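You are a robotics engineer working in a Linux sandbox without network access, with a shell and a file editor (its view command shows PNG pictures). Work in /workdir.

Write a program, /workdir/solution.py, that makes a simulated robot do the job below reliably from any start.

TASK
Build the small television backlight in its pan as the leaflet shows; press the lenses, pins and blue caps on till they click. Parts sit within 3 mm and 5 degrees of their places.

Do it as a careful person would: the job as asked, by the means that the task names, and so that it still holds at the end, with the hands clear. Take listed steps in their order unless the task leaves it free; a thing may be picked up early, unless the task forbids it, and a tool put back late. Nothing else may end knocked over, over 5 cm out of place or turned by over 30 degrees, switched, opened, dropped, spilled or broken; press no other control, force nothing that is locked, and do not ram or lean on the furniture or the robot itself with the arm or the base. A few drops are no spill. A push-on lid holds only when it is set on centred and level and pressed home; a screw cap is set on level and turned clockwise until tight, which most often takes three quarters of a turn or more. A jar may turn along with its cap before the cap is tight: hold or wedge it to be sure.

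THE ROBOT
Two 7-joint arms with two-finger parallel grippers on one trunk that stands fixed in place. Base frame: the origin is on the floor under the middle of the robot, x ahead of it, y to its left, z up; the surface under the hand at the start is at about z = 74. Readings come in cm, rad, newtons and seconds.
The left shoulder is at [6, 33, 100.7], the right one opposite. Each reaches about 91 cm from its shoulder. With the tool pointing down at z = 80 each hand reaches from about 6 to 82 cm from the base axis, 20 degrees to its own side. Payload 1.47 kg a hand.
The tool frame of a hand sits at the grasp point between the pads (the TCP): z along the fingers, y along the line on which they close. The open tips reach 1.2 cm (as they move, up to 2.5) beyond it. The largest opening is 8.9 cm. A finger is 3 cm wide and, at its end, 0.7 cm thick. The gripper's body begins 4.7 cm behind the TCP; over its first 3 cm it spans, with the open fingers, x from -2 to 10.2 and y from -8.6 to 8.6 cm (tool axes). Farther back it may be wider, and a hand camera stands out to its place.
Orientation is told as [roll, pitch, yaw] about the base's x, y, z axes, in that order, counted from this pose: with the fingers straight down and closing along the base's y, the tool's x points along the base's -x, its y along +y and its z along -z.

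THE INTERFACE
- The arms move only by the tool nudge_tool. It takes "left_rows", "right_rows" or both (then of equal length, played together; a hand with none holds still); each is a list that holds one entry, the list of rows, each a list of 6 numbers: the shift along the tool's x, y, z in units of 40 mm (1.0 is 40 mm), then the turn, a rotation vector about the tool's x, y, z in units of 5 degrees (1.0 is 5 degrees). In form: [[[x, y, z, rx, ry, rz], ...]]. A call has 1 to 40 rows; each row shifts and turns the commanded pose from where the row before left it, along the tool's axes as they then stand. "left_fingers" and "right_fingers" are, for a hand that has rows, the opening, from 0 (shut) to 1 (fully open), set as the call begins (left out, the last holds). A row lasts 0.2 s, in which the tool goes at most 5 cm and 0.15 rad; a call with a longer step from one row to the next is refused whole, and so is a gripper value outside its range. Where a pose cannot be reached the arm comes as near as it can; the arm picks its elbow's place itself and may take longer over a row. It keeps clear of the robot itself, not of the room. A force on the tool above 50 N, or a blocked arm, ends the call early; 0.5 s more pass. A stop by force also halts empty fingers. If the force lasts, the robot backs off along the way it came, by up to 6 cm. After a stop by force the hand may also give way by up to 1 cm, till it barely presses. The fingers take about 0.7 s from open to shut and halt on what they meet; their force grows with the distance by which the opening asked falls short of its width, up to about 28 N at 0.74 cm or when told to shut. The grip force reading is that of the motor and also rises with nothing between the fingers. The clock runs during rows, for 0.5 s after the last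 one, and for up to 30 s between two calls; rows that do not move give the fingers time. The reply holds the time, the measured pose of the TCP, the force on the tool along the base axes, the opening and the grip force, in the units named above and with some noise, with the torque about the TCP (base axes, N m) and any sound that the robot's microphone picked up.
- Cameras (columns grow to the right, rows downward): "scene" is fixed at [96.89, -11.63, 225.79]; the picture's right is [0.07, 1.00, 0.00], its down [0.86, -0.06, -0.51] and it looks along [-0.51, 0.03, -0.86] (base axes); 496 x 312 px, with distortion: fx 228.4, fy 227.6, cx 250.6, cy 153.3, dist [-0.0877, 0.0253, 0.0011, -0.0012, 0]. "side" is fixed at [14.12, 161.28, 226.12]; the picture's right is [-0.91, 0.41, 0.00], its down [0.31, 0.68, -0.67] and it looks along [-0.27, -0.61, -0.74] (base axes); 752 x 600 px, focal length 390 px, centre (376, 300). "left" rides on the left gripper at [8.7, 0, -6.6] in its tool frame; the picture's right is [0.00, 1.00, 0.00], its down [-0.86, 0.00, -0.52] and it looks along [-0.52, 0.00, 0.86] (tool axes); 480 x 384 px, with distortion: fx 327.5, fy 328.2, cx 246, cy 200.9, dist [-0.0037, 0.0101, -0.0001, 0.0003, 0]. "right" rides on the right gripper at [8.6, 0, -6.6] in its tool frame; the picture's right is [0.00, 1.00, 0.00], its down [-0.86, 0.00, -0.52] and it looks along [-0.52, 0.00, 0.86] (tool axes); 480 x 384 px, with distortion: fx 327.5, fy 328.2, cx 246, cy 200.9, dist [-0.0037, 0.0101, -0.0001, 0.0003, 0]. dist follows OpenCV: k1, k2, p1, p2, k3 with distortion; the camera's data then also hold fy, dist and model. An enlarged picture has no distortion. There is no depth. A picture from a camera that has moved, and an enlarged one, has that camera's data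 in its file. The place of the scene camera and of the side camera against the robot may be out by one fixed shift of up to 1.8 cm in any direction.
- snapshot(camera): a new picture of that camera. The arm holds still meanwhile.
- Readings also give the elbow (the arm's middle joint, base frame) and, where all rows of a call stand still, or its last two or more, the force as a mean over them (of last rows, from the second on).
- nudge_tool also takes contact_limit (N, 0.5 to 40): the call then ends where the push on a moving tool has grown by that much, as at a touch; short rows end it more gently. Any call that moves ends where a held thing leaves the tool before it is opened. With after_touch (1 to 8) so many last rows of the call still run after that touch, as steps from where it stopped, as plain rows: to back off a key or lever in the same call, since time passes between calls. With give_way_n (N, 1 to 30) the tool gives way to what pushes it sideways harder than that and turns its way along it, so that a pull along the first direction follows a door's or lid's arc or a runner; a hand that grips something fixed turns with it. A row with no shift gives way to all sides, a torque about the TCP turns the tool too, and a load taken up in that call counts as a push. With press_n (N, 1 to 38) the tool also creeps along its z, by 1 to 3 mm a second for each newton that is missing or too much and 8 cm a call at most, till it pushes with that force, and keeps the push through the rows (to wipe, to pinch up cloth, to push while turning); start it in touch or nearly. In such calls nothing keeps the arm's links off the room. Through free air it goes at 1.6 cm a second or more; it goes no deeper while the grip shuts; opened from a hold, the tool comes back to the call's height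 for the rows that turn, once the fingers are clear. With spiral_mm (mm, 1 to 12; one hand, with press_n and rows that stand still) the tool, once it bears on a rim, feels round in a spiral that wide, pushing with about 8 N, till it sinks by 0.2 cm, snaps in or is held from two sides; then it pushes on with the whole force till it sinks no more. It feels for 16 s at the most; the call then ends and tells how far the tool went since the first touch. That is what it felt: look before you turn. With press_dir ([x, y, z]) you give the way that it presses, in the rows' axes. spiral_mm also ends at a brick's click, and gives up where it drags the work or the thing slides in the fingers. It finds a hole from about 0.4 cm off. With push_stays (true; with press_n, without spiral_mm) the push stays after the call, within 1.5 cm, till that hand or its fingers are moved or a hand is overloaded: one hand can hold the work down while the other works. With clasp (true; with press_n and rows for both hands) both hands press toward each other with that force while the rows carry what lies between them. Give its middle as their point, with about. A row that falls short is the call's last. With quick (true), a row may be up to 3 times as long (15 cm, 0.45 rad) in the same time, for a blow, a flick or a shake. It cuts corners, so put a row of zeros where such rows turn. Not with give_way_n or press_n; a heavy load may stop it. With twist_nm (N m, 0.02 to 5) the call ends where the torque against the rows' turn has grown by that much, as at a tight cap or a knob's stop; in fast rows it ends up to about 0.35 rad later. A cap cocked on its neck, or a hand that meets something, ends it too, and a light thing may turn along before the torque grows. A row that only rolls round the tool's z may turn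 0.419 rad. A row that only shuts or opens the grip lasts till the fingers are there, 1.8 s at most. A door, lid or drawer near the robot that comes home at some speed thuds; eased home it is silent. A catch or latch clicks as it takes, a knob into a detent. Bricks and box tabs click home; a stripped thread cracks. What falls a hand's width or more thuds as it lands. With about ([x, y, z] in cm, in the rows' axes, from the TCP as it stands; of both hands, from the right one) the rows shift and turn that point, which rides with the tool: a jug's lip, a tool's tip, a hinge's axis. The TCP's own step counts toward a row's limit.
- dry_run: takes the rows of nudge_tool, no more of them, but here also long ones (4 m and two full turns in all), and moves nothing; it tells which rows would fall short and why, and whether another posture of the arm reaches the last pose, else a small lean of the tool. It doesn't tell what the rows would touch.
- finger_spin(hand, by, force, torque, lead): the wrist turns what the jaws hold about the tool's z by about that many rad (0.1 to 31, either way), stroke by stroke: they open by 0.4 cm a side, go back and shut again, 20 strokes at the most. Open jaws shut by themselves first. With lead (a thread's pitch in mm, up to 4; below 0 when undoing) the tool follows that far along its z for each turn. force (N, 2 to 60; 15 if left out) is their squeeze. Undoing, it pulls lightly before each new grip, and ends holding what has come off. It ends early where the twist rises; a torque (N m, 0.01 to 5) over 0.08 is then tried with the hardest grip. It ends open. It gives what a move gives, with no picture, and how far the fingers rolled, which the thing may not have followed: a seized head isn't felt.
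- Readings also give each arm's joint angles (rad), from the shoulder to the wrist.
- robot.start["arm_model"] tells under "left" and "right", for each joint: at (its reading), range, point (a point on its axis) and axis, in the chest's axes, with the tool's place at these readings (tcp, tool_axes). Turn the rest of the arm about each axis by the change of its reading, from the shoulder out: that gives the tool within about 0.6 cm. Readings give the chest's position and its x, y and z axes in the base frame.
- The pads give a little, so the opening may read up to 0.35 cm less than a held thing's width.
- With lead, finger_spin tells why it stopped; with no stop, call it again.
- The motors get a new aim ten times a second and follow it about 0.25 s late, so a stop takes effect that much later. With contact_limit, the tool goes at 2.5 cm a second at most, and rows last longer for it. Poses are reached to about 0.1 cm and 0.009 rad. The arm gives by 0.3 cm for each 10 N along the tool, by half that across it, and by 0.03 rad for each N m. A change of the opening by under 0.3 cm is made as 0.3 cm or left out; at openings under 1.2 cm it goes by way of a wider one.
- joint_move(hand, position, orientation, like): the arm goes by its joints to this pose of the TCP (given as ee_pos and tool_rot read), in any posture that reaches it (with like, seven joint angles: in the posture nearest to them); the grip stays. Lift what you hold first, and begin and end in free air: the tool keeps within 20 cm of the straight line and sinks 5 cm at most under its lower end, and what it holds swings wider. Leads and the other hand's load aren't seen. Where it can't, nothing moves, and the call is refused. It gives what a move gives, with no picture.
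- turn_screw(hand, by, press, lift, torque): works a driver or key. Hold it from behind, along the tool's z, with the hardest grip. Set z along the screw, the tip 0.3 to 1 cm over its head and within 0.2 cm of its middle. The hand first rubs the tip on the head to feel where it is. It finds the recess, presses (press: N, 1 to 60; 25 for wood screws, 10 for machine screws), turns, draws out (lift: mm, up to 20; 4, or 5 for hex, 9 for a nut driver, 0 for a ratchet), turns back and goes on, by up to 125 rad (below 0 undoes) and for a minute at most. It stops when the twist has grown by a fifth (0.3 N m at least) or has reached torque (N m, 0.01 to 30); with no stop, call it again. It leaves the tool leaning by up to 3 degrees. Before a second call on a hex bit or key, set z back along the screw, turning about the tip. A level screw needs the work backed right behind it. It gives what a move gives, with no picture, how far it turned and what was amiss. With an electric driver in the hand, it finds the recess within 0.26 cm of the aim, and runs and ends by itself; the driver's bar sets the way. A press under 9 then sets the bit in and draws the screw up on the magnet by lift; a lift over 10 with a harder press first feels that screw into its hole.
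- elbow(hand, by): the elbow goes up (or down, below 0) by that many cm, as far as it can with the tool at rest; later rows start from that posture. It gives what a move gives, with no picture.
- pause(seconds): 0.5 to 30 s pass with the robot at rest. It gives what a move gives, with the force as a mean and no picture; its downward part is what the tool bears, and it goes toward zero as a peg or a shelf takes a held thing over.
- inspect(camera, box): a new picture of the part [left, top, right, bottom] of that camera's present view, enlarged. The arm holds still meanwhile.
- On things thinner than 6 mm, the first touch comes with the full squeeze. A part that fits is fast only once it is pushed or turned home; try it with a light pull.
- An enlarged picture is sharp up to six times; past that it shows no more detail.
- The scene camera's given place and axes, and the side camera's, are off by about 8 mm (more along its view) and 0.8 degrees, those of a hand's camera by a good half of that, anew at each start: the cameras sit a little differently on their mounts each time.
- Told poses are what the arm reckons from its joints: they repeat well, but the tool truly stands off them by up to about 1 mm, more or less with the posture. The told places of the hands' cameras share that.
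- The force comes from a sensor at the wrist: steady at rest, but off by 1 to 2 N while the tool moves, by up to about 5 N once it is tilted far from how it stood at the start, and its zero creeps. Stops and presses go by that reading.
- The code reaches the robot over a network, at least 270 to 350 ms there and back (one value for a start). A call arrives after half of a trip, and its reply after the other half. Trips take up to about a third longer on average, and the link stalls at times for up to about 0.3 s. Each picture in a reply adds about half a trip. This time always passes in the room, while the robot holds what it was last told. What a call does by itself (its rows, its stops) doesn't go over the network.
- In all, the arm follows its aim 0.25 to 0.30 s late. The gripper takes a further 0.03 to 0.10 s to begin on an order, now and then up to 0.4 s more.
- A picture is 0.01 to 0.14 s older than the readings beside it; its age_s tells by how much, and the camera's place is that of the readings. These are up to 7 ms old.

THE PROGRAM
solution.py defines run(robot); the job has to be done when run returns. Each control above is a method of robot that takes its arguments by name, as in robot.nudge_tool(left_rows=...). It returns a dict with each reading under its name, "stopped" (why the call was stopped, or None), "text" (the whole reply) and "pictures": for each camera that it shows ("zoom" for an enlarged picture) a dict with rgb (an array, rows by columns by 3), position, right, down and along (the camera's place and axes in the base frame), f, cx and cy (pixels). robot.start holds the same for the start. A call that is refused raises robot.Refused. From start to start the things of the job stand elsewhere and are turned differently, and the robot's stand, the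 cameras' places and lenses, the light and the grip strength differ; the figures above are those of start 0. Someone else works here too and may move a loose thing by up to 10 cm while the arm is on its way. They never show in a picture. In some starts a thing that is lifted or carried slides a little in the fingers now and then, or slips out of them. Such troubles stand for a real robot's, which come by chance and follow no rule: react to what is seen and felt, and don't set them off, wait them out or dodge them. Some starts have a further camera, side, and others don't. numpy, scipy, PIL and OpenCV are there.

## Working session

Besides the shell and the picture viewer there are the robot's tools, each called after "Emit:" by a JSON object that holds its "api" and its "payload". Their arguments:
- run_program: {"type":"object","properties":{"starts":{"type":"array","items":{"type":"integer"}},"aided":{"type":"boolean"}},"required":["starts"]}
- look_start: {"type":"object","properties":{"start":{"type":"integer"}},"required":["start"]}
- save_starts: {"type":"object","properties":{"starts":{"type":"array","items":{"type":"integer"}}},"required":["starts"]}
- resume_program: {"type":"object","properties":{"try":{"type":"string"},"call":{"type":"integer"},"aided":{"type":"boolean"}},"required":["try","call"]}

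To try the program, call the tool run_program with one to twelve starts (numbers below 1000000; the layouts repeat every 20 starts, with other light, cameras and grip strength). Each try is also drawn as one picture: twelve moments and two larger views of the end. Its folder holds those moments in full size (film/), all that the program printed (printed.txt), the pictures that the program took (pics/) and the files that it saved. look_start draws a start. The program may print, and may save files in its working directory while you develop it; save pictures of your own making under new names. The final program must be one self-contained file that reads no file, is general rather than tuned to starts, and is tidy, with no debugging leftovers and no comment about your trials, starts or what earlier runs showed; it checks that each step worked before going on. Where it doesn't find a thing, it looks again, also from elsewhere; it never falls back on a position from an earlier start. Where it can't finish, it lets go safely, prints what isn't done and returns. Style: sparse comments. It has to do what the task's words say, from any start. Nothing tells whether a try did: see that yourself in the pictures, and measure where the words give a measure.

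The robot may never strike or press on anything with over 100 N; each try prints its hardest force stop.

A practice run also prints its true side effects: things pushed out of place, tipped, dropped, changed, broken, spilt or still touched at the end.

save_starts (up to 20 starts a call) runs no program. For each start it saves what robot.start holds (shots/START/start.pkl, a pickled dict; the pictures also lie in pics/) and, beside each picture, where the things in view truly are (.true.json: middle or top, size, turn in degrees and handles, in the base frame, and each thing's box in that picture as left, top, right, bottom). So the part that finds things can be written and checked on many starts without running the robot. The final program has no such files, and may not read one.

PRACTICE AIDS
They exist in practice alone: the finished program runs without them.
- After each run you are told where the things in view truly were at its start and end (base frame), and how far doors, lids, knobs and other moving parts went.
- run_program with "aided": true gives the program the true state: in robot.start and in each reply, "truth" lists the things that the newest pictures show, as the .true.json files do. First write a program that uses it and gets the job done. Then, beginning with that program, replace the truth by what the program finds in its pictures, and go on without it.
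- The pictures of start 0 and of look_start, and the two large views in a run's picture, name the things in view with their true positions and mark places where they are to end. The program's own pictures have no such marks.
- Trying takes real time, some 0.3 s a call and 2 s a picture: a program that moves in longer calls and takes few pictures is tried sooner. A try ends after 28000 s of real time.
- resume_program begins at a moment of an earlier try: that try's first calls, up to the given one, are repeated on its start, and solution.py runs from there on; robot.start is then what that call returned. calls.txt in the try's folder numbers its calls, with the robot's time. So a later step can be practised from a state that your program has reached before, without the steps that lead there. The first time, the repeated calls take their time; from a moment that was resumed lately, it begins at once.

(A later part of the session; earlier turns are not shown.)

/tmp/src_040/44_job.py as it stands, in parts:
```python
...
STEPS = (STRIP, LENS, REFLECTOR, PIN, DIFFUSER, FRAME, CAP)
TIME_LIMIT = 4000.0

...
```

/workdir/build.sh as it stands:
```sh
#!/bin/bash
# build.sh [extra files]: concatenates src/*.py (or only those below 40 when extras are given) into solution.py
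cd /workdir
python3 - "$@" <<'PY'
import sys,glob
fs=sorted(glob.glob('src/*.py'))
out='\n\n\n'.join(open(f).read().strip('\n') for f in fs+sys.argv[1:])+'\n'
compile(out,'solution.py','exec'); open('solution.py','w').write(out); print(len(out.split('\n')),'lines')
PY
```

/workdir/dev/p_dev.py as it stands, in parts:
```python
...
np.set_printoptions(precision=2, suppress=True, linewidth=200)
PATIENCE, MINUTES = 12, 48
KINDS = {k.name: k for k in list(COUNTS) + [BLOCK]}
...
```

```bash
cd /workdir; for d in runs/039* runs/040*; do echo $d $(tail -1 $d/calls.txt) $(ls $d/pics/*.png | wc -l) $(( ($(stat -c %Y $d/printed.txt) - $(stat -c %Y $d/solution.py))/60 )) $(stat -c %y $d/printed.txt | cut -c12-19); done; ls runs/040_start144/pics | head -8; cat runs/040_start144/pics/$(ls runs/040_start144/pics | grep json | sed -n 20p) | head -c 900
```

```text
runs/039_start140 602 1170.5 s nudge_tool 136 35 14:11:43
runs/039_start142 1034 2298.6 s inspect 361 58 14:35:19
runs/039_start143 650 1327.6 s nudge_tool 153 37 14:13:37
runs/039_start147 618 1208.1 s nudge_tool 144 34 14:10:11
runs/039_start148 578 1026.5 s nudge_tool 177 28 14:04:50
runs/039_start151 166 381.3 s inspect 53 10 13:47:20
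runs/039_start154 538 1054.3 s nudge_tool 126 28 14:05:37
runs/039_start156 677 1399.6 s nudge_tool 150 39 14:16:04
runs/040_start144 640 1251.6 s nudge_tool 146 28 15:14:37
runs/040_start146 516 993.0 s nudge_tool 120 22 15:09:04
runs/040_start149 587 1124.7 s nudge_tool 142 25 15:12:00
runs/040_start150 675 1297.2 s nudge_tool 163 29 15:16:40
runs/040_start153 334 619.9 s snapshot 106 13 15:00:49
runs/040_start155 622 1143.7 s nudge_tool 136 27 15:13:39
runs/040_start158 556 1053.5 s nudge_tool 127 23 15:10:20
runs/040_start159 652 1300.2 s nudge_tool 145 30 15:17:05
runs/040_start162 990 2052.9 s nudge_tool 237 46 15:32:38
runs/040_start171 668 1289.0 s nudge_tool 145 29 15:17:21
000_left.json
000_left.png
000_right.json
000_right.png
000_scene.json
000_scene.png
000_side.json
000_side.png
{"position": [71.5, -10.36, 100.41], "right": [0.0047, -1.0, -0.0041], "down": [-0.9982, -0.0049, 0.0585], "along": [-0.0585, 0.0038, -0.9983], "f": 394.1, "cx": 243.0, "cy": 216.3, "age_s": 0.105}
```

```bash
cd /workdir; sed -i 's/^TIME_LIMIT = 4000.0/TIME_LIMIT = 3000.0/' src/44_job.py; sed -i 's/^PATIENCE, MINUTES = 12, 48/PATIENCE, MINUTES = 30, 50/' dev/p_dev.py; ./mk.sh ""; rm -rf /tmp/src_042; cp -r src /tmp/src_042; df -h /workdir | tail -1
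```

```text
2745 lines
/dev/vda        252G  7.6G   74G  10% /
```

Emit:
{"api": "run_program", "payload": {"starts": [200,201,203,205,207,208,212,214,216,217], "aided": false}}

```text
start 200: the program ran to its end; ended at 1081 s after 555 calls; force stops 0; side effects: none; picture: runs/042_start200/film.png
truly, at the start (base frame, cm): small backlight pan middle [70.3, -17.2, 76.3], turned -91.0 degrees; short light strip middle [48.6, -25.0, 75.7], turned 49.0 degrees; short light strip middle [47.3, -43.3, 74.8], turned 4.0 degrees; short light strip middle [74.6, 8.6, 74.3], turned 54.0 degrees; small white reflector middle [73.3, 12.9, 74.9], turned -82.0 degrees; small diffuser middle [74.6, -45.0, 76.1], turned -91.0 degrees; black panel frame middle [55.2, -44.0, 74.4], turned -93.0 degrees; round lens middle [53.6, 19.5, 75.8], turned -90.0 degrees; round lens middle [53.6, 15.5, 75.8], turned -90.0 degrees; round lens middle [53.6, 11.5, 75.8], turned -90.0 degrees; round lens middle [58.6, 19.5, 75.8], turned -90.0 degrees; round lens middle [58.6, 15.5, 75.8], turned -90.0 degrees; round lens middle [58.6, 11.5, 75.8], turned -90.0 degrees; support pin middle [76.8, -1.2, 74.5], turned -139.0 degrees; support pin middle [69.2, -1.2, 74.5], turned 14.0 degrees; blue push cap middle [52.4, -5.8, 74.6], turned -142.0 degrees
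truly, at the end (base frame, cm): small backlight pan middle [69.9, -16.7, 76.3], turned -91.0 degrees; short light strip middle [70.1, -10.3, 74.9], turned 88.0 degrees; short light strip middle [69.8, -23.1, 74.9], turned -91.0 degrees; short light strip middle [69.9, -16.7, 74.9], turned 89.0 degrees; small white reflector middle [69.9, -16.8, 75.7], turned -91.0 degrees; small diffuser middle [70.0, -16.7, 76.9], turned 89.0 degrees; black panel frame middle [70.0, -16.7, 77.4], turned 88.0 degrees; blue push cap middle [63.6, -6.0, 78.5], turned -118.0 degrees; blue push cap middle [76.8, -6.3, 78.5], turned -66.0 degrees; silver tuner middle [56.6, -68.1, 74.8], turned -90.0 degrees; white tray middle [64.6, 52.5, 75.2], turned -90.0 degrees; black loudspeaker middle [65.6, -67.5, 74.9], turned -92.0 degrees; orange lens pack middle [74.6, -67.5, 75.0], turned -95.0 degrees; plate rest middle [74.6, -45.0, 75.0], turned -91.0 degrees; white spares box inner wall middle [67.1, -78.7, 74.1], turned to 0.0 degrees (shut 90.0, open 0.0); white spares box right front ear middle [56.0, -84.1, 74.1], turned to -0.0 degrees (shut 90.0, open 0.0)
truly, parts that move: white spares box inner wall turns from 90 (shut) to 0 (open) degrees: 0 at the start, 0 to 0 on the way, 0 at the end; white spares box right front ear turns from 90 (shut) to 0 (open) degrees: -0 at the start, -0 to -0 on the way, -0 at the end; white spares box wall top turns from 90 (shut) to 0 (open) degrees: -0 at the start, -0 to -0 on the way, -0 at the end
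                                                                                                                                                                                                                                                                                                                                                                                                                                                                                                                                                                                                                                                                                                                                                                                                                                                                                                                                                                                                                                                                                                                                                                                                                                                                                                                                                                                                                                                                                                                                                                                                                                                                                                                                                                                                                                                                                                                                                                                                                                                                                                                                                                                                                                                                                                                                                                                                                                                                                                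                                                                                             END {}

start 201: the program ran to its end; ended at 991 s after 518 calls; force stops 0; side effects: none; picture: runs/042_start201/film.png
truly, at the start (base frame, cm): small backlight pan middle [69.3, -16.1, 76.3], turned 90.0 degrees; short light strip middle [72.3, 14.9, 75.2], turned -35.0 degrees; short light strip middle [61.0, 9.1, 75.5], turned 152.0 degrees; short light strip middle [49.5, -19.4, 75.8], turned -33.0 degrees; small white reflector middle [69.0, 13.1, 74.9], turned 179.0 degrees; small diffuser middle [73.1, -48.8, 76.1], turned -84.0 degrees; black panel frame middle [54.7, -47.7, 74.4], turned -94.0 degrees; round lens middle [48.6, 19.5, 75.8], turned -90.0 degrees; round lens middle [48.6, 15.5, 75.8], turned -90.0 degrees; round lens middle [48.6, 11.5, 75.8], turned -90.0 degrees; round lens middle [53.6, 19.5, 75.8], turned -90.0 degrees; round lens middle [53.6, 15.5, 75.8], turned -90.0 degrees; round lens middle [53.6, 11.5, 75.8], turned -90.0 degrees; support pin middle [59.9, -1.0, 74.5], turned -132.0 degrees; support pin middle [59.3, 21.5, 74.5], turned 159.0 degrees; blue push cap middle [44.1, -6.6, 74.6], turned 28.0 degrees
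truly, at the end (base frame, cm): small backlight pan middle [69.0, -16.3, 76.3], turned 89.0 degrees; short light strip middle [69.1, -16.3, 74.9], turned 89.0 degrees; small white reflector middle [69.1, -16.2, 75.7], turned 89.0 degrees; small diffuser middle [69.0, -16.3, 76.9], turned 89.0 degrees; black panel frame middle [69.1, -16.3, 77.4], turned 89.0 degrees; blue push cap middle [62.3, -26.8, 78.5], turned -30.0 degrees; blue push cap middle [62.5, -5.6, 78.5], turned -1.0 degrees; white tray middle [59.6, 52.5, 75.2], turned -90.0 degrees; silver tuner middle [51.6, -68.1, 74.8], turned -90.0 degrees; black loudspeaker middle [60.6, -67.5, 74.9], turned -92.0 degrees; orange lens pack middle [69.6, -67.5, 75.0], turned -95.0 degrees; plate rest middle [73.1, -48.8, 75.0], turned -84.0 degrees; white spares box inner wall middle [62.1, -78.7, 74.1], turned to 0.0 degrees (shut 90.0, open 0.0); white spares box wall top middle [62.1, -81.4, 74.1], turned to -0.0 degrees (shut 90.0, open 0.0); white spares box front wall middle [62.1, -84.2, 74.1], turned to -0.0 degrees (shut 90.0, open 0.0); strip rest middle [50.1, -20.4, 74.8], turned -81.0 degrees
truly, parts that move: white spares box inner wall turns from 90 (shut) to 0 (open) degrees: 0 at the start, 0 to 0 on the way, 0 at the end; white spares box front wall turns from 90 (shut) to 0 (open) degrees: -0 at the start, -0 to -0 on the way, -0 at the end; white spares box left side turns from 90 (shut) to 0 (open) degrees: 0 at the start, 0 to 0 on the way, 0 at the end; white spares box wall top turns from 90 (shut) to 0 (open) degrees: -0 at the start, -0 to -0 on the way, -0 at the end
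                                                                                                                                                                                                                                                                                                                                                                                                                                                                                                                                                                                                                                                                                                                                                                                                                                                                                                                                                                                                                                                                                                                                                                                                                                                                                                                                                                                                                                                                                                                                                                                                                                                                                                                                                                                                                                                                                                                                                                                                                                                                                                                                                                                                                                                                                                                                                                                                                                                                                                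                                                                                             END {}

start 203: the program ran to its end; ended at 950 s after 453 calls; force stops 0; side effects: none; picture: runs/042_start203/film.png
truly, at the start (base frame, cm): small backlight pan middle [71.7, -7.8, 76.3], turned -90.0 degrees; short light strip middle [53.6, -8.9, 75.6], turned -109.0 degrees; short light strip middle [57.8, -36.1, 74.2], turned -6.0 degrees; short light strip middle [60.2, -29.3, 74.2], turned -127.0 degrees; small white reflector middle [69.8, 17.1, 74.9], turned -98.0 degrees; small diffuser middle [80.7, -38.1, 76.1], turned -74.0 degrees; black panel frame middle [56.0, -38.0, 74.6], turned 98.0 degrees; round lens middle [53.6, 29.5, 75.8], turned -90.0 degrees; round lens middle [53.6, 25.5, 75.8], turned -90.0 degrees; round lens middle [53.6, 21.5, 75.8], turned -90.0 degrees; round lens middle [58.6, 29.5, 75.8], turned -90.0 degrees; round lens middle [58.6, 25.5, 75.8], turned -90.0 degrees; round lens middle [58.6, 21.5, 75.8], turned -90.0 degrees; support pin middle [48.6, 36.6, 73.5], turned 146.0 degrees; support pin middle [50.1, 13.8, 74.8], turned 131.0 degrees; blue push cap middle [64.7, 30.8, 74.6], turned 180.0 degrees
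truly, at the end (base frame, cm): small backlight pan middle [71.6, -7.7, 76.3], turned -89.0 degrees; short light strip middle [71.6, -14.1, 74.9], turned -89.0 degrees; short light strip middle [72.1, -6.1, 74.6], turned -90.0 degrees; short light strip middle [60.2, -29.3, 74.2], turned -127.0 degrees; small white reflector middle [69.8, 17.1, 74.9], turned -98.0 degrees; small diffuser middle [80.7, -38.1, 76.1], turned -74.0 degrees; black panel frame middle [56.0, -38.0, 74.6], turned 98.0 degrees; round lens middle [53.6, 21.5, 75.8], turned -90.0 degrees; round lens middle [58.6, 21.5, 75.8], turned -90.0 degrees; blue push cap middle [82.8, -7.1, 74.6], turned 177.0 degrees; blue push cap middle [81.1, 24.7, 74.6], turned 115.0 degrees; blue push cap middle [57.7, -17.4, 74.6], turned -2.0 degrees; silver tuner middle [56.6, -58.1, 74.8], turned -90.0 degrees; black loudspeaker middle [65.6, -57.5, 74.9], turned -92.0 degrees; white tray middle [64.6, 62.5, 75.2], turned -90.0 degrees; white spares box inner wall middle [67.1, -68.7, 74.1], turned to 0.0 degrees (shut 90.0, open 0.0)
truly, parts that move: white spares box right front ear turns from 90 (shut) to 0 (open) degrees: -0 at the start, -0 to -0 on the way, -0 at the end; white spares box inner wall turns from 90 (shut) to 0 (open) degrees: 0 at the start, 0 to 0 on the way, 0 at the end; white spares box wall top turns from 90 (shut) to 0 (open) degrees: -0 at the start, -0 to -0 on the way, -0 at the end; white spares box front wall turns from 90 (shut) to 0 (open) degrees: -0 at the start, -0 to -0 on the way, -0 at the end; white spares box right side turns from 90 (shut) to 0 (open) degrees: 0 at the start, 0 to 0 on the way, 0 at the end; white spares box left front ear turns from 90 (shut) to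 0 (open) degrees: -0 at the start, -0 to -0 on the way, -0 at the end
                                                                                                                                                                                                                                                                                                                                                                                                                                                                                                                                                                                                                                                                                                                                                                                                                                                                                                                                                                                                                                                                                                                                                                                                                                                                                                                                                                                                                                                                                                                                                                                                                                                                                                                                                                                                                                                                                                                                                                                                                                                                                                                                                                                                                                                                                                                                                                                                                         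                                                                                END {'strip': 2, 'lens': 6, 'reflector': 1, 'pin': 2, 'diffuser': 1, 'frame': 1, 'cap': 4}

start 205: the program ran to its end; ended at 1175 s after 622 calls; force stops 0; side effects: none; picture: runs/042_start205/film.png
truly, at the start (base frame, cm): small backlight pan middle [71.8, -12.1, 76.3], turned -98.0 degrees; short light strip middle [57.1, -34.1, 74.2], turned -9.0 degrees; short light strip middle [47.5, -32.5, 74.2], turned 179.0 degrees; short light strip middle [70.4, 13.5, 75.4], turned -79.0 degrees; small white reflector middle [73.5, 17.4, 74.9], turned -85.0 degrees; small diffuser middle [74.5, -42.9, 76.1], turned -86.0 degrees; black panel frame middle [55.8, -38.2, 74.4], turned -92.0 degrees; round lens middle [53.6, 24.5, 75.8], turned -90.0 degrees; round lens middle [53.6, 20.5, 75.8], turned -90.0 degrees; round lens middle [53.6, 16.5, 75.8], turned -90.0 degrees; round lens middle [58.6, 24.5, 75.8], turned -90.0 degrees; round lens middle [58.6, 20.5, 75.8], turned -90.0 degrees; round lens middle [58.6, 16.5, 75.8], turned -90.0 degrees; support pin middle [50.0, 2.7, 74.5], turned 83.0 degrees; support pin middle [48.0, 25.0, 74.5], turned -129.0 degrees; blue push cap middle [63.8, 18.0, 74.6], turned 173.0 degrees
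truly, at the end (base frame, cm): small backlight pan middle [71.7, -12.4, 76.3], turned -97.0 degrees; short light strip middle [71.7, -12.4, 74.9], turned -97.0 degrees; short light strip middle [70.9, -18.7, 74.9], turned -97.0 degrees; short light strip middle [72.5, -6.0, 74.9], turned -97.0 degrees; small white reflector middle [71.7, -12.4, 75.7], turned -97.0 degrees; small diffuser middle [71.8, -12.3, 76.9], turned 83.0 degrees; black panel frame middle [71.8, -12.3, 77.4], turned 83.0 degrees; blue push cap middle [79.6, -2.7, 78.5], turned -101.0 degrees; blue push cap middle [66.5, -1.0, 78.5], turned 10.0 degrees; silver tuner middle [56.6, -63.1, 74.8], turned -90.0 degrees; white tray middle [64.6, 57.5, 75.2], turned -90.0 degrees; black loudspeaker middle [65.6, -62.5, 74.9], turned -92.0 degrees; orange lens pack middle [74.6, -62.5, 75.0], turned -95.0 degrees; white spares box inner wall middle [67.1, -73.7, 74.1], turned to 0.0 degrees (shut 90.0, open 0.0); white spares box right front ear middle [56.0, -79.1, 74.1], turned to -0.0 degrees (shut 90.0, open 0.0); white spares box wall top middle [67.1, -76.4, 74.1], turned to -0.0 degrees (shut 90.0, open 0.0)
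truly, parts that move: white spares box inner wall turns from 90 (shut) to 0 (open) degrees: 0 at the start, 0 to 0 on the way, 0 at the end; white spares box wall top turns from 90 (shut) to 0 (open) degrees: -0 at the start, -0 to -0 on the way, -0 at the end; white spares box front wall turns from 90 (shut) to 0 (open) degrees: -0 at the start, -0 to -0 on the way, -0 at the end; white spares box right front ear turns from 90 (shut) to 0 (open) degrees: -0 at the start, -0 to -0 on the way, -0 at the end
                                                                                                                                                                                                                                                                                                                                                                                                                                                                                                                                                                                                                                                                                                                                                                                                                                                                                                                                                                                                                                                                                                                                                                                                                                                                                                                                                                                                                                                                                                                                                                                                                                                                                                                                                                                                                                                                                                                                                              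                                                                                                                                                                                                                                                                                                                                                                                                                                                                                                                                                                                                                               END {}

start 207: the program ran to its end; ended at 1266 s after 645 calls; force stops 0; side effects: none; picture: runs/042_start207/film.png
truly, at the start (base frame, cm): small backlight pan middle [68.7, -27.8, 76.3], turned -89.0 degrees; short light strip middle [70.4, -10.3, 74.2], turned -63.0 degrees; short light strip middle [52.3, -39.1, 75.0], turned 3.0 degrees; short light strip middle [54.3, -55.2, 74.2], turned 10.0 degrees; small white reflector middle [88.1, 5.5, 74.9], turned -179.0 degrees; small diffuser middle [74.3, -57.7, 76.1], turned -97.0 degrees; black panel frame middle [55.5, -53.2, 74.4], turned -86.0 degrees; round lens middle [53.6, 9.5, 75.8], turned -90.0 degrees; round lens middle [53.6, 5.5, 75.8], turned -90.0 degrees; round lens middle [53.6, 1.5, 75.8], turned -90.0 degrees; round lens middle [58.6, 9.5, 75.8], turned -90.0 degrees; round lens middle [58.6, 5.5, 75.8], turned -90.0 degrees; round lens middle [58.6, 1.5, 75.8], turned -90.0 degrees; support pin middle [46.8, -14.4, 74.5], turned 65.0 degrees; support pin middle [70.3, 2.4, 74.5], turned 157.0 degrees; blue push cap middle [50.1, -8.2, 74.6], turned 134.0 degrees
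truly, at the end (base frame, cm): small backlight pan middle [68.3, -27.8, 76.3], turned -89.0 degrees; short light strip middle [68.1, -21.4, 74.9], turned -89.0 degrees; short light strip middle [68.4, -34.2, 74.9], turned 91.0 degrees; small white reflector middle [68.2, -27.9, 75.7], turned 91.0 degrees; small diffuser middle [68.2, -27.8, 76.9], turned -89.0 degrees; black panel frame middle [68.2, -27.8, 77.4], turned 91.0 degrees; blue push cap middle [61.5, -17.3, 78.5], turned 122.0 degrees; blue push cap middle [74.7, -17.1, 78.5], turned -132.0 degrees; blue push cap middle [61.8, -38.5, 78.5], turned -91.0 degrees; white tray middle [64.6, 42.5, 75.2], turned -90.0 degrees; silver tuner middle [56.6, -78.1, 74.8], turned -90.0 degrees; plate rest middle [74.3, -57.7, 75.0], turned -97.0 degrees; black loudspeaker middle [65.6, -77.5, 74.9], turned -92.0 degrees; orange lens pack middle [74.6, -77.5, 75.0], turned -95.0 degrees; strip rest middle [54.3, -26.0, 74.8], turned -90.0 degrees; white spares box inner wall middle [67.1, -88.7, 74.1], turned to 0.0 degrees (shut 90.0, open 0.0)
truly, parts that move: white spares box inner wall turns from 90 (shut) to 0 (open) degrees: 0 at the start, 0 to 0 on the way, 0 at the end; white spares box wall top turns from 90 (shut) to 0 (open) degrees: -0 at the start, -0 to -0 on the way, -0 at the end
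                                                                                                                                                                                                                                                                                                                                                                                                                                                                                                                                                                                                                                                                                                                                                                                                                                                                                                                                                                                                                                                                                                                                                                                                                                                                                                                                                                                                                                                                                                                                                                                                                                                                                                                                                                                                                                                                                                                                                                                                                                                                                                                                                                                                                                                                                                                                                                                                                                                                                                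                                                                                             END {}

start 208: the program ran to its end; ended at 1789 s after 915 calls; force stops 0; side effects: none; picture: runs/042_start208/film.png
truly, at the start (base frame, cm): small backlight pan middle [74.8, -23.0, 76.3], turned -89.0 degrees; short light strip middle [63.1, -17.3, 75.4], turned 171.0 degrees; short light strip middle [67.0, -53.2, 74.7], turned -45.0 degrees; short light strip middle [65.4, -56.6, 74.6], turned 81.0 degrees; small white reflector middle [80.4, 0.7, 74.9], turned -97.0 degrees; small diffuser middle [83.7, -53.1, 76.1], turned -84.0 degrees; black panel frame middle [64.2, -53.4, 74.4], turned -84.0 degrees; round lens middle [58.6, 14.5, 75.8], turned -90.0 degrees; round lens middle [58.6, 10.5, 75.8], turned -90.0 degrees; round lens middle [58.6, 6.5, 75.8], turned -90.0 degrees; round lens middle [63.6, 14.5, 75.8], turned -90.0 degrees; round lens middle [63.6, 10.5, 75.8], turned -90.0 degrees; round lens middle [63.6, 6.5, 75.8], turned -90.0 degrees; support pin middle [75.6, 18.7, 74.5], turned -178.0 degrees; support pin middle [70.5, 12.0, 74.5], turned -78.0 degrees; blue push cap middle [52.5, -9.4, 74.6], turned 132.0 degrees
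truly, at the end (base frame, cm): small backlight pan middle [76.0, -23.2, 76.3], turned -89.0 degrees; short light strip middle [76.0, -16.8, 74.9], turned -89.0 degrees; short light strip middle [76.0, -23.2, 74.9], turned 91.0 degrees; short light strip middle [76.1, -29.6, 74.9], turned 91.0 degrees; small white reflector middle [76.0, -23.2, 75.7], turned -89.0 degrees; small diffuser middle [76.1, -23.2, 76.9], turned -89.0 degrees; black panel frame middle [76.0, -23.3, 77.4], turned -89.0 degrees; blue push cap middle [84.6, -15.8, 74.6], turned 5.0 degrees; blue push cap middle [69.3, -12.7, 78.5], turned 140.0 degrees; silver tuner middle [61.6, -73.1, 74.8], turned -90.0 degrees; white tray middle [69.6, 47.5, 75.2], turned -90.0 degrees; black loudspeaker middle [70.6, -72.5, 74.9], turned -92.0 degrees; orange lens pack middle [79.6, -72.5, 75.0], turned -95.0 degrees; plate rest middle [83.7, -53.1, 75.0], turned -84.0 degrees; white spares box inner wall middle [72.1, -83.7, 74.1], turned to 0.0 degrees (shut 90.0, open 0.0); white spares box right front ear middle [61.0, -89.1, 74.1], turned to -0.0 degrees (shut 90.0, open 0.0)
truly, parts that move: white spares box inner wall turns from 90 (shut) to 0 (open) degrees: 0 at the start, 0 to 0 on the way, 0 at the end; white spares box wall top turns from 90 (shut) to 0 (open) degrees: -0 at the start, -0 to -0 on the way, -0 at the end; white spares box front wall turns from 90 (shut) to 0 (open) degrees: -0 at the start, -0 to -0 on the way, -0 at the end; white spares box right front ear turns from 90 (shut) to 0 (open) degrees: -0 at the start, -0 to -0 on the way, -0 at the end
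                                                                                                                                                                                                                                                                                                                                                                                                                                                                                                                                                                                                                                                                                                                                                                                                                                                                                                                                                                                                                                                                                                                                                                                                                                                                                                                                                                                                                                                                                                                                                                                                                                                                                                                                                                                                                                                                                                                                                                                                                                                                                                                                                                                                                                                                                                                                                                                                                                                                                                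                                                                                     END {'cap': 1}

start 212: the program ran to its end; ended at 999 s after 511 calls; force stops 0; side effects: none; picture: runs/042_start212/film.png
truly, at the start (base frame, cm): small backlight pan middle [70.1, -11.0, 76.3], turned -90.0 degrees; short light strip middle [56.4, -26.4, 74.2], turned 118.0 degrees; short light strip middle [57.2, -0.2, 75.4], turned -166.0 degrees; short light strip middle [52.6, -8.1, 75.5], turned -42.0 degrees; small white reflector middle [86.1, 22.2, 74.9], turned 177.0 degrees; small diffuser middle [76.2, -38.3, 76.1], turned -86.0 degrees; black panel frame middle [55.6, -44.6, 74.4], turned 81.0 degrees; round lens middle [53.6, 24.5, 75.8], turned -90.0 degrees; round lens middle [53.6, 20.5, 75.8], turned -90.0 degrees; round lens middle [53.6, 16.5, 75.8], turned -90.0 degrees; round lens middle [58.6, 24.5, 75.8], turned -90.0 degrees; round lens middle [58.6, 20.5, 75.8], turned -90.0 degrees; round lens middle [58.6, 16.5, 75.8], turned -90.0 degrees; support pin middle [72.6, 9.0, 74.5], turned -83.0 degrees; support pin middle [46.9, 16.2, 74.5], turned -162.0 degrees; blue push cap middle [47.6, 13.2, 74.6], turned -52.0 degrees
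truly, at the end (base frame, cm): small backlight pan middle [69.1, -10.9, 76.3], turned -90.0 degrees; short light strip middle [69.2, -17.3, 74.9], turned 91.0 degrees; short light strip middle [69.1, -4.5, 74.9], turned -90.0 degrees; short light strip middle [69.1, -10.9, 74.9], turned -90.0 degrees; small white reflector middle [69.1, -11.0, 75.7], turned 90.0 degrees; small diffuser middle [69.1, -11.0, 76.9], turned 90.0 degrees; black panel frame middle [69.1, -11.0, 77.4], turned -90.0 degrees; blue push cap middle [62.5, -21.6, 78.5], turned -155.0 degrees; blue push cap middle [75.7, -21.5, 78.5], turned 164.0 degrees; silver tuner middle [56.6, -63.1, 74.8], turned -90.0 degrees; white tray middle [64.6, 57.5, 75.2], turned -90.0 degrees; black loudspeaker middle [65.6, -62.5, 74.9], turned -92.0 degrees; orange lens pack middle [74.6, -62.5, 75.0], turned -95.0 degrees; white spares box inner wall middle [67.1, -73.7, 74.1], turned to 0.0 degrees (shut 90.0, open 0.0); white spares box right front ear middle [56.0, -79.1, 74.1], turned to -0.0 degrees (shut 90.0, open 0.0); white spares box wall top middle [67.1, -76.4, 74.1], turned to -0.0 degrees (shut 90.0, open 0.0)
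truly, parts that move: white spares box right front ear turns from 90 (shut) to 0 (open) degrees: -0 at the start, -0 to -0 on the way, -0 at the end; white spares box inner wall turns from 90 (shut) to 0 (open) degrees: 0 at the start, 0 to 0 on the way, 0 at the end; white spares box wall top turns from 90 (shut) to 0 (open) degrees: -0 at the start, -0 to -0 on the way, -0 at the end
                                                                                                                                                                                                                                                                                                                                                                                                                                                                                                                                                                                                                                                                                                                                                                                                                                                                                                                                                                                                                                                                                                                                                                                                                                                                                                                                                                                                                                                                                                                                                                                                                                                                                                                                                                                                                                                                                                                                                                                                                                                                                         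                                                                                                                                                                                                                                                                                                                                                                                                                                                                                                    END {}

start 214: the program ran to its end; ended at 1160 s after 584 calls; force stops 0; side effects: none; picture: runs/042_start214/film.png
truly, at the start (base frame, cm): small backlight pan middle [69.1, -17.8, 76.3], turned -92.0 degrees; short light strip middle [55.4, -38.8, 74.6], turned -85.0 degrees; short light strip middle [51.6, -34.9, 74.8], turned 66.0 degrees; short light strip middle [51.3, -51.8, 75.1], turned 52.0 degrees; small white reflector middle [80.5, 11.0, 74.9], turned 90.0 degrees; small diffuser middle [74.6, -44.5, 76.1], turned -90.0 degrees; black panel frame middle [56.5, -46.8, 74.4], turned -76.0 degrees; round lens middle [57.4, 18.9, 75.8], turned -88.0 degrees; round lens middle [57.6, 14.9, 75.8], turned -88.0 degrees; round lens middle [57.7, 10.9, 75.8], turned -88.0 degrees; round lens middle [62.4, 19.1, 75.8], turned -88.0 degrees; round lens middle [62.5, 15.1, 75.8], turned -88.0 degrees; round lens middle [62.7, 11.1, 75.8], turned -88.0 degrees; support pin middle [50.3, 19.3, 74.5], turned -42.0 degrees; support pin middle [53.4, 8.3, 74.5], turned 176.0 degrees; blue push cap middle [53.1, -1.4, 74.6], turned 3.0 degrees
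truly, at the end (base frame, cm): small backlight pan middle [68.2, -17.5, 76.3], turned -91.0 degrees; short light strip middle [68.2, -17.5, 74.9], turned -91.0 degrees; short light strip middle [68.3, -11.1, 74.9], turned 89.0 degrees; short light strip middle [68.1, -23.9, 74.9], turned 89.0 degrees; small white reflector middle [68.1, -17.4, 75.7], turned 89.0 degrees; small diffuser middle [68.2, -17.5, 76.9], turned -91.0 degrees; black panel frame middle [68.2, -17.5, 77.4], turned 89.0 degrees; blue push cap middle [61.5, -28.0, 78.5], turned 73.0 degrees; blue push cap middle [75.0, -7.0, 78.5], turned -159.0 degrees; silver tuner middle [56.6, -68.1, 74.8], turned -90.0 degrees; white tray middle [64.6, 52.5, 75.2], turned -90.0 degrees; black loudspeaker middle [65.6, -67.5, 74.9], turned -92.0 degrees; orange lens pack middle [74.6, -67.5, 75.0], turned -95.0 degrees; plate rest middle [74.6, -44.5, 75.0], turned -90.0 degrees; white spares box inner wall middle [67.1, -78.7, 74.1], turned to 0.0 degrees (shut 90.0, open 0.0); white spares box right front ear middle [56.0, -84.1, 74.1], turned to -0.0 degrees (shut 90.0, open 0.0)
truly, parts that move: white spares box inner wall turns from 90 (shut) to 0 (open) degrees: 0 at the start, 0 to 0 on the way, 0 at the end; white spares box right front ear turns from 90 (shut) to 0 (open) degrees: -0 at the start, -0 to -0 on the way, -0 at the end; white spares box front wall turns from 90 (shut) to 0 (open) degrees: -0 at the start, -0 to -0 on the way, -0 at the end
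                                                                                                                                                                                                                                                                                                                                                                                                                                                                                                                                                                                                                                                                                                                                                                                                                                                                                                                                                                                                                                                                                                                                                                                                                                                                                                                                                                                                                                                                                                                                                                                                                                                                                                                                                                                                                                                                                                                                                                                                                                                                                                                                                                                                                                                                                                                                                                                                                                                                                                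                                                                                             END {}

start 216: the program ran to its end; ended at 1080 s after 556 calls; force stops 0; side effects: none; picture: runs/042_start216/film.png
truly, at the start (base frame, cm): small backlight pan middle [69.2, -16.4, 76.3], turned -87.0 degrees; short light strip middle [64.2, 7.2, 74.2], turned -1.0 degrees; short light strip middle [72.5, 6.7, 74.6], turned -97.0 degrees; short light strip middle [48.8, -25.4, 74.2], turned 22.0 degrees; small white reflector middle [72.6, 10.5, 74.9], turned -90.0 degrees; small diffuser middle [75.4, -45.2, 76.1], turned -100.0 degrees; black panel frame middle [56.6, -43.5, 74.4], turned -90.0 degrees; round lens middle [53.6, 19.5, 75.8], turned -90.0 degrees; round lens middle [53.6, 15.5, 75.8], turned -90.0 degrees; round lens middle [53.6, 11.5, 75.8], turned -90.0 degrees; round lens middle [58.6, 19.5, 75.8], turned -90.0 degrees; round lens middle [58.6, 15.5, 75.8], turned -90.0 degrees; round lens middle [58.6, 11.5, 75.8], turned -90.0 degrees; support pin middle [48.0, 5.4, 74.5], turned -15.0 degrees; support pin middle [46.6, -6.9, 74.5], turned -162.0 degrees; blue push cap middle [81.9, 4.6, 74.6], turned 92.0 degrees
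truly, at the end (base frame, cm): small backlight pan middle [69.1, -16.1, 76.3], turned -87.0 degrees; short light strip middle [68.8, -9.6, 74.9], turned 93.0 degrees; short light strip middle [69.1, -16.1, 74.9], turned -87.0 degrees; short light strip middle [69.3, -22.5, 74.9], turned 93.0 degrees; small white reflector middle [69.1, -16.0, 75.7], turned -87.0 degrees; small diffuser middle [69.1, -16.0, 76.9], turned -87.0 degrees; black panel frame middle [69.0, -16.0, 77.4], turned 93.0 degrees; blue push cap middle [63.0, -26.9, 78.5], turned 71.0 degrees; blue push cap middle [76.2, -26.4, 78.5], turned -99.0 degrees; silver tuner middle [56.6, -68.1, 74.8], turned -90.0 degrees; white tray middle [64.6, 52.5, 75.2], turned -90.0 degrees; black loudspeaker middle [65.6, -67.5, 74.9], turned -92.0 degrees; plate rest middle [75.4, -45.2, 75.0], turned -100.0 degrees; white spares box inner wall middle [67.1, -78.7, 74.1], turned to 0.0 degrees (shut 90.0, open 0.0); white spares box front wall middle [67.1, -84.2, 74.1], turned to -0.0 degrees (shut 90.0, open 0.0); white spares box right side middle [56.0, -94.8, 74.1], turned to 0.0 degrees (shut 90.0, open 0.0)
truly, parts that move: white spares box right side turns from 90 (shut) to 0 (open) degrees: 0 at the start, 0 to 0 on the way, 0 at the end; white spares box inner wall turns from 90 (shut) to 0 (open) degrees: 0 at the start, 0 to 0 on the way, 0 at the end; white spares box front wall turns from 90 (shut) to 0 (open) degrees: -0 at the start, -0 to -0 on the way, -0 at the end
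                                                                                                                                                                                                                                                                                                                                                                                                                                                                                                                                                                                                                                                                                                                                                                                                                                                                                                                                                                                                                                                                                                                                                                                                                                                                                                                                                                                                                                                                                                                                                                                                                                                                                                                                                                                                                                                                                                                                                                                                                                                                                                                                                                                                                                                                                                                                                                                                                                                                                                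                                                                                             END {}

start 217: the program ran to its end; ended at 952 s after 505 calls; force stops 0; side effects: none; picture: runs/042_start217/film.png
truly, at the start (base frame, cm): small backlight pan middle [68.6, -16.5, 76.3], turned -100.0 degrees; short light strip middle [46.9, -24.5, 75.6], turned 140.0 degrees; short light strip middle [73.9, 5.6, 74.2], turned -102.0 degrees; short light strip middle [48.5, -46.7, 74.2], turned 17.0 degrees; small white reflector middle [70.8, 15.5, 74.9], turned -4.0 degrees; small diffuser middle [69.4, -48.4, 76.1], turned -92.0 degrees; black panel frame middle [51.7, -49.8, 74.4], turned -92.0 degrees; round lens middle [48.6, 19.5, 75.8], turned -90.0 degrees; round lens middle [48.6, 15.5, 75.8], turned -90.0 degrees; round lens middle [48.6, 11.5, 75.8], turned -90.0 degrees; round lens middle [53.6, 19.5, 75.8], turned -90.0 degrees; round lens middle [53.6, 15.5, 75.8], turned -90.0 degrees; round lens middle [53.6, 11.5, 75.8], turned -90.0 degrees; support pin middle [65.6, 9.1, 74.5], turned 107.0 degrees; support pin middle [43.2, 10.7, 74.5], turned 105.0 degrees; blue push cap middle [55.2, 24.5, 74.6], turned -71.0 degrees
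truly, at the end (base frame, cm): small backlight pan middle [68.5, -16.5, 76.3], turned -100.0 degrees; short light strip middle [69.6, -10.1, 74.9], turned -100.0 degrees; short light strip middle [68.5, -16.5, 74.9], turned -100.0 degrees; short light strip middle [67.4, -22.8, 74.9], turned 80.0 degrees; small white reflector middle [68.6, -16.4, 75.7], turned -100.0 degrees; small diffuser middle [68.5, -16.4, 76.9], turned 80.0 degrees; black panel frame middle [68.5, -16.4, 77.4], turned -100.0 degrees; round lens middle [72.2, -10.6, 75.3], turned -40.0 degrees; round lens middle [71.2, -16.9, 75.3], turned -40.0 degrees; round lens middle [70.0, -23.3, 75.3], turned -34.0 degrees; round lens middle [64.7, -22.4, 75.3], turned -119.0 degrees; round lens middle [66.9, -9.7, 75.3], turned -102.0 degrees; support pin middle [69.0, -13.3, 75.6], turned 165.0 degrees; support pin middle [68.0, -19.6, 75.6], turned 130.0 degrees; blue push cap middle [63.8, -4.9, 78.5], turned -97.0 degrees; white tray middle [59.6, 52.5, 75.2], turned -90.0 degrees
truly, parts that move: white spares box inner wall turns from 90 (shut) to 0 (open) degrees: 0 at the start, 0 to 0 on the way, 0 at the end; white spares box front wall turns from 90 (shut) to 0 (open) degrees: -0 at the start, -0 to -0 on the way, -0 at the end; white spares box left side turns from 90 (shut) to 0 (open) degrees: 0 at the start, 0 to 0 on the way, 0 at the end; white spares box right side turns from 90 (shut) to 0 (open) degrees: 0 at the start, 0 to 0 on the way, 0 at the end
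                                                                                                                                                                                                                                                                                                                                                                                                                                                                                                                                                                                                                                                                                                                                                                                                                                                                                                                                                                                                                                                                                                                                                                                                                                                                                                                                                                                                                                                                                                                                                                                                                                                                                                                                                                                                                                                                                                                                                                                                                                                                                                                                                                                                                                                                                                                                                                                                                                                                                                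                                                                                             END {}
```

```bash
cd /workdir
grep -v "(pic " runs/042_start203/printed.txt | cut -c1-175 | head -150
```

```text
[('strip', [53.6, -8.6, 75.6]), ('strip', [57.8, -35.8, 74.0]), ('strip', [60.2, -29.0, 74.0]), ('pin', [48.7, 36.7, 74.1]), ('pin', [49.5, 14.0, 74.8]), ('cap', [64.8, 31.0, 
## checkpoint 23 t 43 done 0
      untangle [-2.59 -0.23  2.06  2.03  0.34  0.77 -0.37]
      strip 0.9 2 [53.63 -8.7  75.36] 7.044749635130714
      level 0.49 [53.58 -8.7  75.  ]
      grounded -0.27
   pick strip left fit 2.1 [50.1 -7.4 78.6] [-18.  22.  -2.]
      short -0.15 False width 1.85 [0.1 0.  0.3]
      hold firm 0.88 [-0.09 -0.13  0.  ] -1.98 loose 0.89 [-0.09 -0.14 -0.  ] [-3.79 -0.14  0.17]
      hold firm 0.77 [-0.01 -0.01  0.  ] 0.03 loose 0.79 [-0.01 -0.01 -0.01] [-4.97 -0.27 -2.84]
      pan 0.87 [ 0.03 -0.1  -0.08] 0.21 0.79
      aim [ 3. 29. -0.] [-0.05  0.04  0.05] [-0.04 -0.07  0.3 ]
      sway 0.46 [0.7 0.9 2.6]
      down 0.46 [0.  0.8 1.9]
      circled 0.04 [0.  0.4 1.3]
      lit 2
      seated 0.75 pan 0.94 [[-0.01, -0.07, -0.04], [-0.02, -0.01, -0.05], [0.31, -0.06, 0.06], [0.31, -0.01, 0.05]]
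strip: it doesn't sit right
## checkpoint 52 t 128 done 0
      strip 0.74 2 [71.79 -7.37 74.88] 2.9319425770412426
      level 0.44 [71.73 -7.27 74.55]
      grounded -0.24
   pick strip right fit 1.1 [69.5 -7.4 77.5] [ 3. 31. -2.]
      short -0.08 False width 1.85 [ 0.1 -0.3  0.1]
         (nudge_tool 63: ['stopped in row 4 (right hand): the held thing left the tool; the commanded pose is now the measured one'])
strip: it slipped out of the fingers
   search strip [(array([71.7, -6.9, 74.7]), 0.59)]
## checkpoint 70 t 158 done 0
      strip 0.67 2 [71.69 -6.97 74.67] 6.294812555135502
      level 0.56 [71.68 -6.97 74.55]
      grounded -0.22
   pick strip right fit 1.9 [69.6 -7.  77.4] [11. 28. -7.]
      short 0.04 True width 1.85 [0.6 0.3 3.5]
      hold firm 0.75 [-0.02  0.16  0.  ] 2.81 loose 0.80 [-0.03  0.16 -0.04] [ 5.6   1.1  -0.08]
      hold firm 0.66 [-0.01  0.01  0.  ] 0.07 loose 0.73 [-0.03  0.02 -0.05] [6.17 0.41 3.33]
      pan 0.88 [-0.12  0.1   0.11] -0.17 0.23
      aim [-2. 29.  0.] [-0.02  0.01  0.03] [-0.41  0.04 -0.08]
      sway 0.15 [-0.1 -3.   1.1]
      down 0.15 [ 0.7 -1.9  0.7]
      lit 2
      seated 0.55 pan 0.92 [[-0.0, 0.02, 0.01], [-0.0, 0.02, 0.02], [-0.02, 0.02, -0.04], [-0.02, 0.02, -0.02]]
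## checkpoint 93 t 201 done 1
      strip 0.93 0 [ 60.2  -29.12  73.87] 1.5296358224648732
      level 0.88 [ 60.19 -29.1   74.  ]
      grounded 0.0
strip: there is no room for the fingers
## checkpoint 97 t 206 done 1
      strip 0.93 2 [ 57.72 -36.01  73.93] 0.9144006050952386
      level 0.87 [ 57.72 -36.    74.  ]
      grounded 0.0
   pick strip right fit 3.5 [ 57.5 -38.1  76.8] [84. 29.  0.]
      short 0.19 True width 1.76 [-1.4 -0.4  6.1]
      hold firm 0.90 [-0.05 -0.06  0.  ] -1.02 loose 0.91 [-0.05 -0.07 -0.03] [-0.25  0.1   1.04]
      hold firm 0.74 [-0.01  0.    0.  ] 0.15 loose 0.76 [-0.02 -0.   -0.06] [ 0.42 -0.27  0.1 ]
      pan 0.93 [-0.01  0.03  0.09] -0.09 0.43
         (nudge_tool 115: ['stopped in row 8 (right hand): the held thing left the tool; the commanded pose is now the measured one'])
strip: it slipped out of the fingers
         (nudge_tool 121: ['right hand out of reach, approached as far as the arm can: row 2 (row 2: joint 7 at its end (1 is at the shoulder); short by 3.7 cm and 0.017 rad)'
   search strip [(array([71.7, -5.8, 74.3]), 0.62)]
## checkpoint 132 t 262 done 1
      strip 0.72 2 [71.69 -5.93 74.39] 7.640746411766897
      level 0.65 [71.7  -5.94 74.3 ]
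      grounded 0.0
strip: there is no room for the fingers
## checkpoint 136 t 272 done 1
   pry left [69.95 -6.18 77.09] [-91.93  21.96   3.77] [ 0.86 -0.01  0.  ] 26
      on it [-0.02 -0.07  0.21] [-0.3  0.4  1.4]
      on it [0.01 0.11 0.19] [0.3 0.  0.9]
      pan found 0.92 [0.09 0.01 0.09] 90.47394745342436
strip: it has been prised up
   search strip [(array([71.8, -5.9, 74.4]), 0.65)]
## checkpoint 162 t 334 done 1
      strip 0.71 2 [71.76 -5.92 74.25] 5.550258378947622
      level 0.65 [71.76 -5.93 74.3 ]
      grounded 0.0
strip: there is no room for the fingers
## checkpoint 166 t 344 done 1
   pry left [70.04 -6.18 77.09] [-91.6   21.96   3.77] [ 0.89 -0.    0.  ] 26
      on it [ 0.03 -0.07  0.22] [-0.4  0.2  1.1]
      on it [0.09 0.02 0.21] [-0.5 -0.1  1.3]
      pan found 0.93 [0.02 0.01 0.11] 90.43911187210871
strip: it has been prised up
   search strip [(array([71.8, -5.9, 74.4]), 0.64)]
## checkpoint 194 t 404 done 1
      strip 0.69 2 [71.77 -5.9  74.27] 6.976705681359683
      level 0.63 [71.76 -5.89 74.3 ]
      grounded 0.0
strip: there is no room for the fingers
## checkpoint 198 t 413 done 1
   pry left [70.06 -6.14 77.09] [-91.77  21.96   3.77] [ 0.91 -0.01  0.  ] 26
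         (nudge_tool 201: ['left hand out of reach, approached as far as the arm can: row 19 (row 19: joint 1 at its end (1 is at the shoulder); short by 0.6 cm and 0.017 rad)
         (nudge_tool 202: ['left hand out of reach, approached as far as the arm can: row 1 (row 1: joint 1 at its end (1 is at the shoulder); short by 0.9 cm and 0.017 rad)']
      fell short [-0.01  0.56  0.47] [ 3.06 -1.53 -1.62  0.96 -1.3   1.22 -0.73]
      on it [0.1  0.06 0.19] [-0.3  0.4  1.4]
      on it [ 0.02 -0.02  0.22] [-0.7  0.4  1. ]
      pan found 0.91 [-0.   -0.01  0.1 ] 90.4137947034176
strip: it has been prised up
   search strip [(array([71.9, -5.8, 74.4]), 0.66)]
## checkpoint 232 t 492 done 1
      strip 0.68 2 [71.81 -5.87 74.29] 5.695445620987946
      level 0.64 [71.82 -5.87 74.3 ]
      grounded 0.0
strip: there is no room for the fingers
## checkpoint 237 t 503 done 1
   pry left [70.06 -5.98 77.09] [-91.36  21.96   3.77] [0.85 0.   0.  ] 26
      on it [0.03 0.04 0.19] [-0.5  0.5  1. ]
      on it [0.14 0.02 0.22] [-0.4 -0.1  1.3]
      pan found 0.94 [ 0.02 -0.01  0.11] 90.41829143641539
strip: it has been prised up
   search strip [(array([71.9, -5.8, 74.4]), 0.63)]
## checkpoint 264 t 563 done 1
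      strip 0.72 2 [71.85 -5.89 74.34] 7.669747115752267
      level 0.65 [71.86 -5.9  74.3 ]
      grounded 0.0
strip: there is no room for the fingers
## checkpoint 268 t 572 done 1
   pry left [70.08 -6.   77.09] [-91.71  21.96   3.77] [ 0.83 -0.    0.  ] 26
         (nudge_tool 270: ['left hand out of reach, approached as far as the arm can: row 19 (row 19: joint 1 at its end (1 is at the shoulder); short by 0.4 cm and 0.017 rad)
         (nudge_tool 271: ['left hand out of reach, approached as far as the arm can: row 1 (row 1: joint 1 at its end (1 is at the shoulder); short by 0.7 cm and 0.017 rad)']
         (nudge_tool 273: ['left hand out of reach, approached as far as the arm can: row 1 (row 1: joint 1 at its end (1 is at the shoulder); short by 0.4 cm and 0.0 rad)'])
      on it [-0.08  0.31  0.28] [-0.7  0.1  1.1]
         (nudge_tool 279: ['left hand out of reach, approached as far as the arm can: row 2 (row 2: joint 1 at its end (1 is at the shoulder); short by 0.0 cm and 0.0 rad)'])
         (nudge_tool 281: ['left hand out of reach, approached as far as the arm can: row 1 (row 1: joint 1 at its end (1 is at the shoulder); short by 0.4 cm and 0.017 rad)']
      on it [-0.08  0.41  0.23] [-0.9  0.5  1.2]
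         (nudge_tool 287: ['left hand out of reach, approached as far as the arm can: row 1 (row 1: joint 1 at its end (1 is at the shoulder); short by 0.9 cm and 0.052 rad)']
      pan found 0.92 [-0.08 -0.03  0.16] 90.51708746757396
strip: it has been prised up
   search strip [(array([71.9, -5.8, 74.4]), 0.64)]
## checkpoint 301 t 639 done 1
      strip 0.69 2 [71.82 -5.94 74.31] 7.52592798805158
      level 0.62 [71.81 -5.94 74.3 ]
      grounded 0.0
strip: there is no room for the fingers
## checkpoint 305 t 647 done 1
   pry left [70.   -6.04 77.09] [-91.52  21.96   3.77] [ 0.79 -0.    0.  ] 26
         (nudge_tool 308: ['left hand out of reach, approached as far as the arm can: row 19 (row 19: joint 1 at its end (1 is at the shoulder); short by 0.4 cm and 0.017 rad)
         (nudge_tool 309: ['left hand out of reach, approached as far as the arm can: row 1 (row 1: joint 1 at its end (1 is at the shoulder); short by 0.5 cm and 0.017 rad)']
         (nudge_tool 311: ['left hand out of reach, approached as far as the arm can: row 1 (row 1: joint 1 at its end (1 is at the shoulder); short by 0.4 cm and 0.017 rad)']
         (nudge_tool 312: ['left hand out of reach, approached as far as the arm can: row 1 (row 1: joint 1 at its end (1 is at the shoulder); short by 0.3 cm and 0.0 rad)'])
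      on it [-0.02  0.37  0.26] [-0.8  0.2  1.2]
         (nudge_tool 317: ['left hand out of reach, approached as far as the arm can: row 3 (row 3: joint 1 at its end (1 is at the shoulder); short by 0.1 cm and 0.0 rad)'])
         (nudge_tool 319: ['left hand out of reach, approached as far as the arm can: row 1 (row 1: joint 1 at its end (1 is at the shoulder); short by 0.5 cm and 0.017 rad)']
      on it [-0.03  0.29  0.29] [-0.7  0.3  1.7]
         (nudge_tool 325: ['left hand out of reach, approached as far as the arm can: row 1 (row 1: joint 1 at its end (1 is at the shoulder); short by 1.0 cm and 0.052 rad)']
      pan found 0.92 [-0.01  0.01  0.14] 90.54305315670916
strip: it has been prised up
   search strip [(array([71.8, -5.9, 74.4]), 0.6)]
## checkpoint 340 t 714 done 1
      strip 0.7 2 [71.81 -5.93 74.29] 14.540117203691583
      level 0.64 [71.81 -5.93 74.3 ]
```

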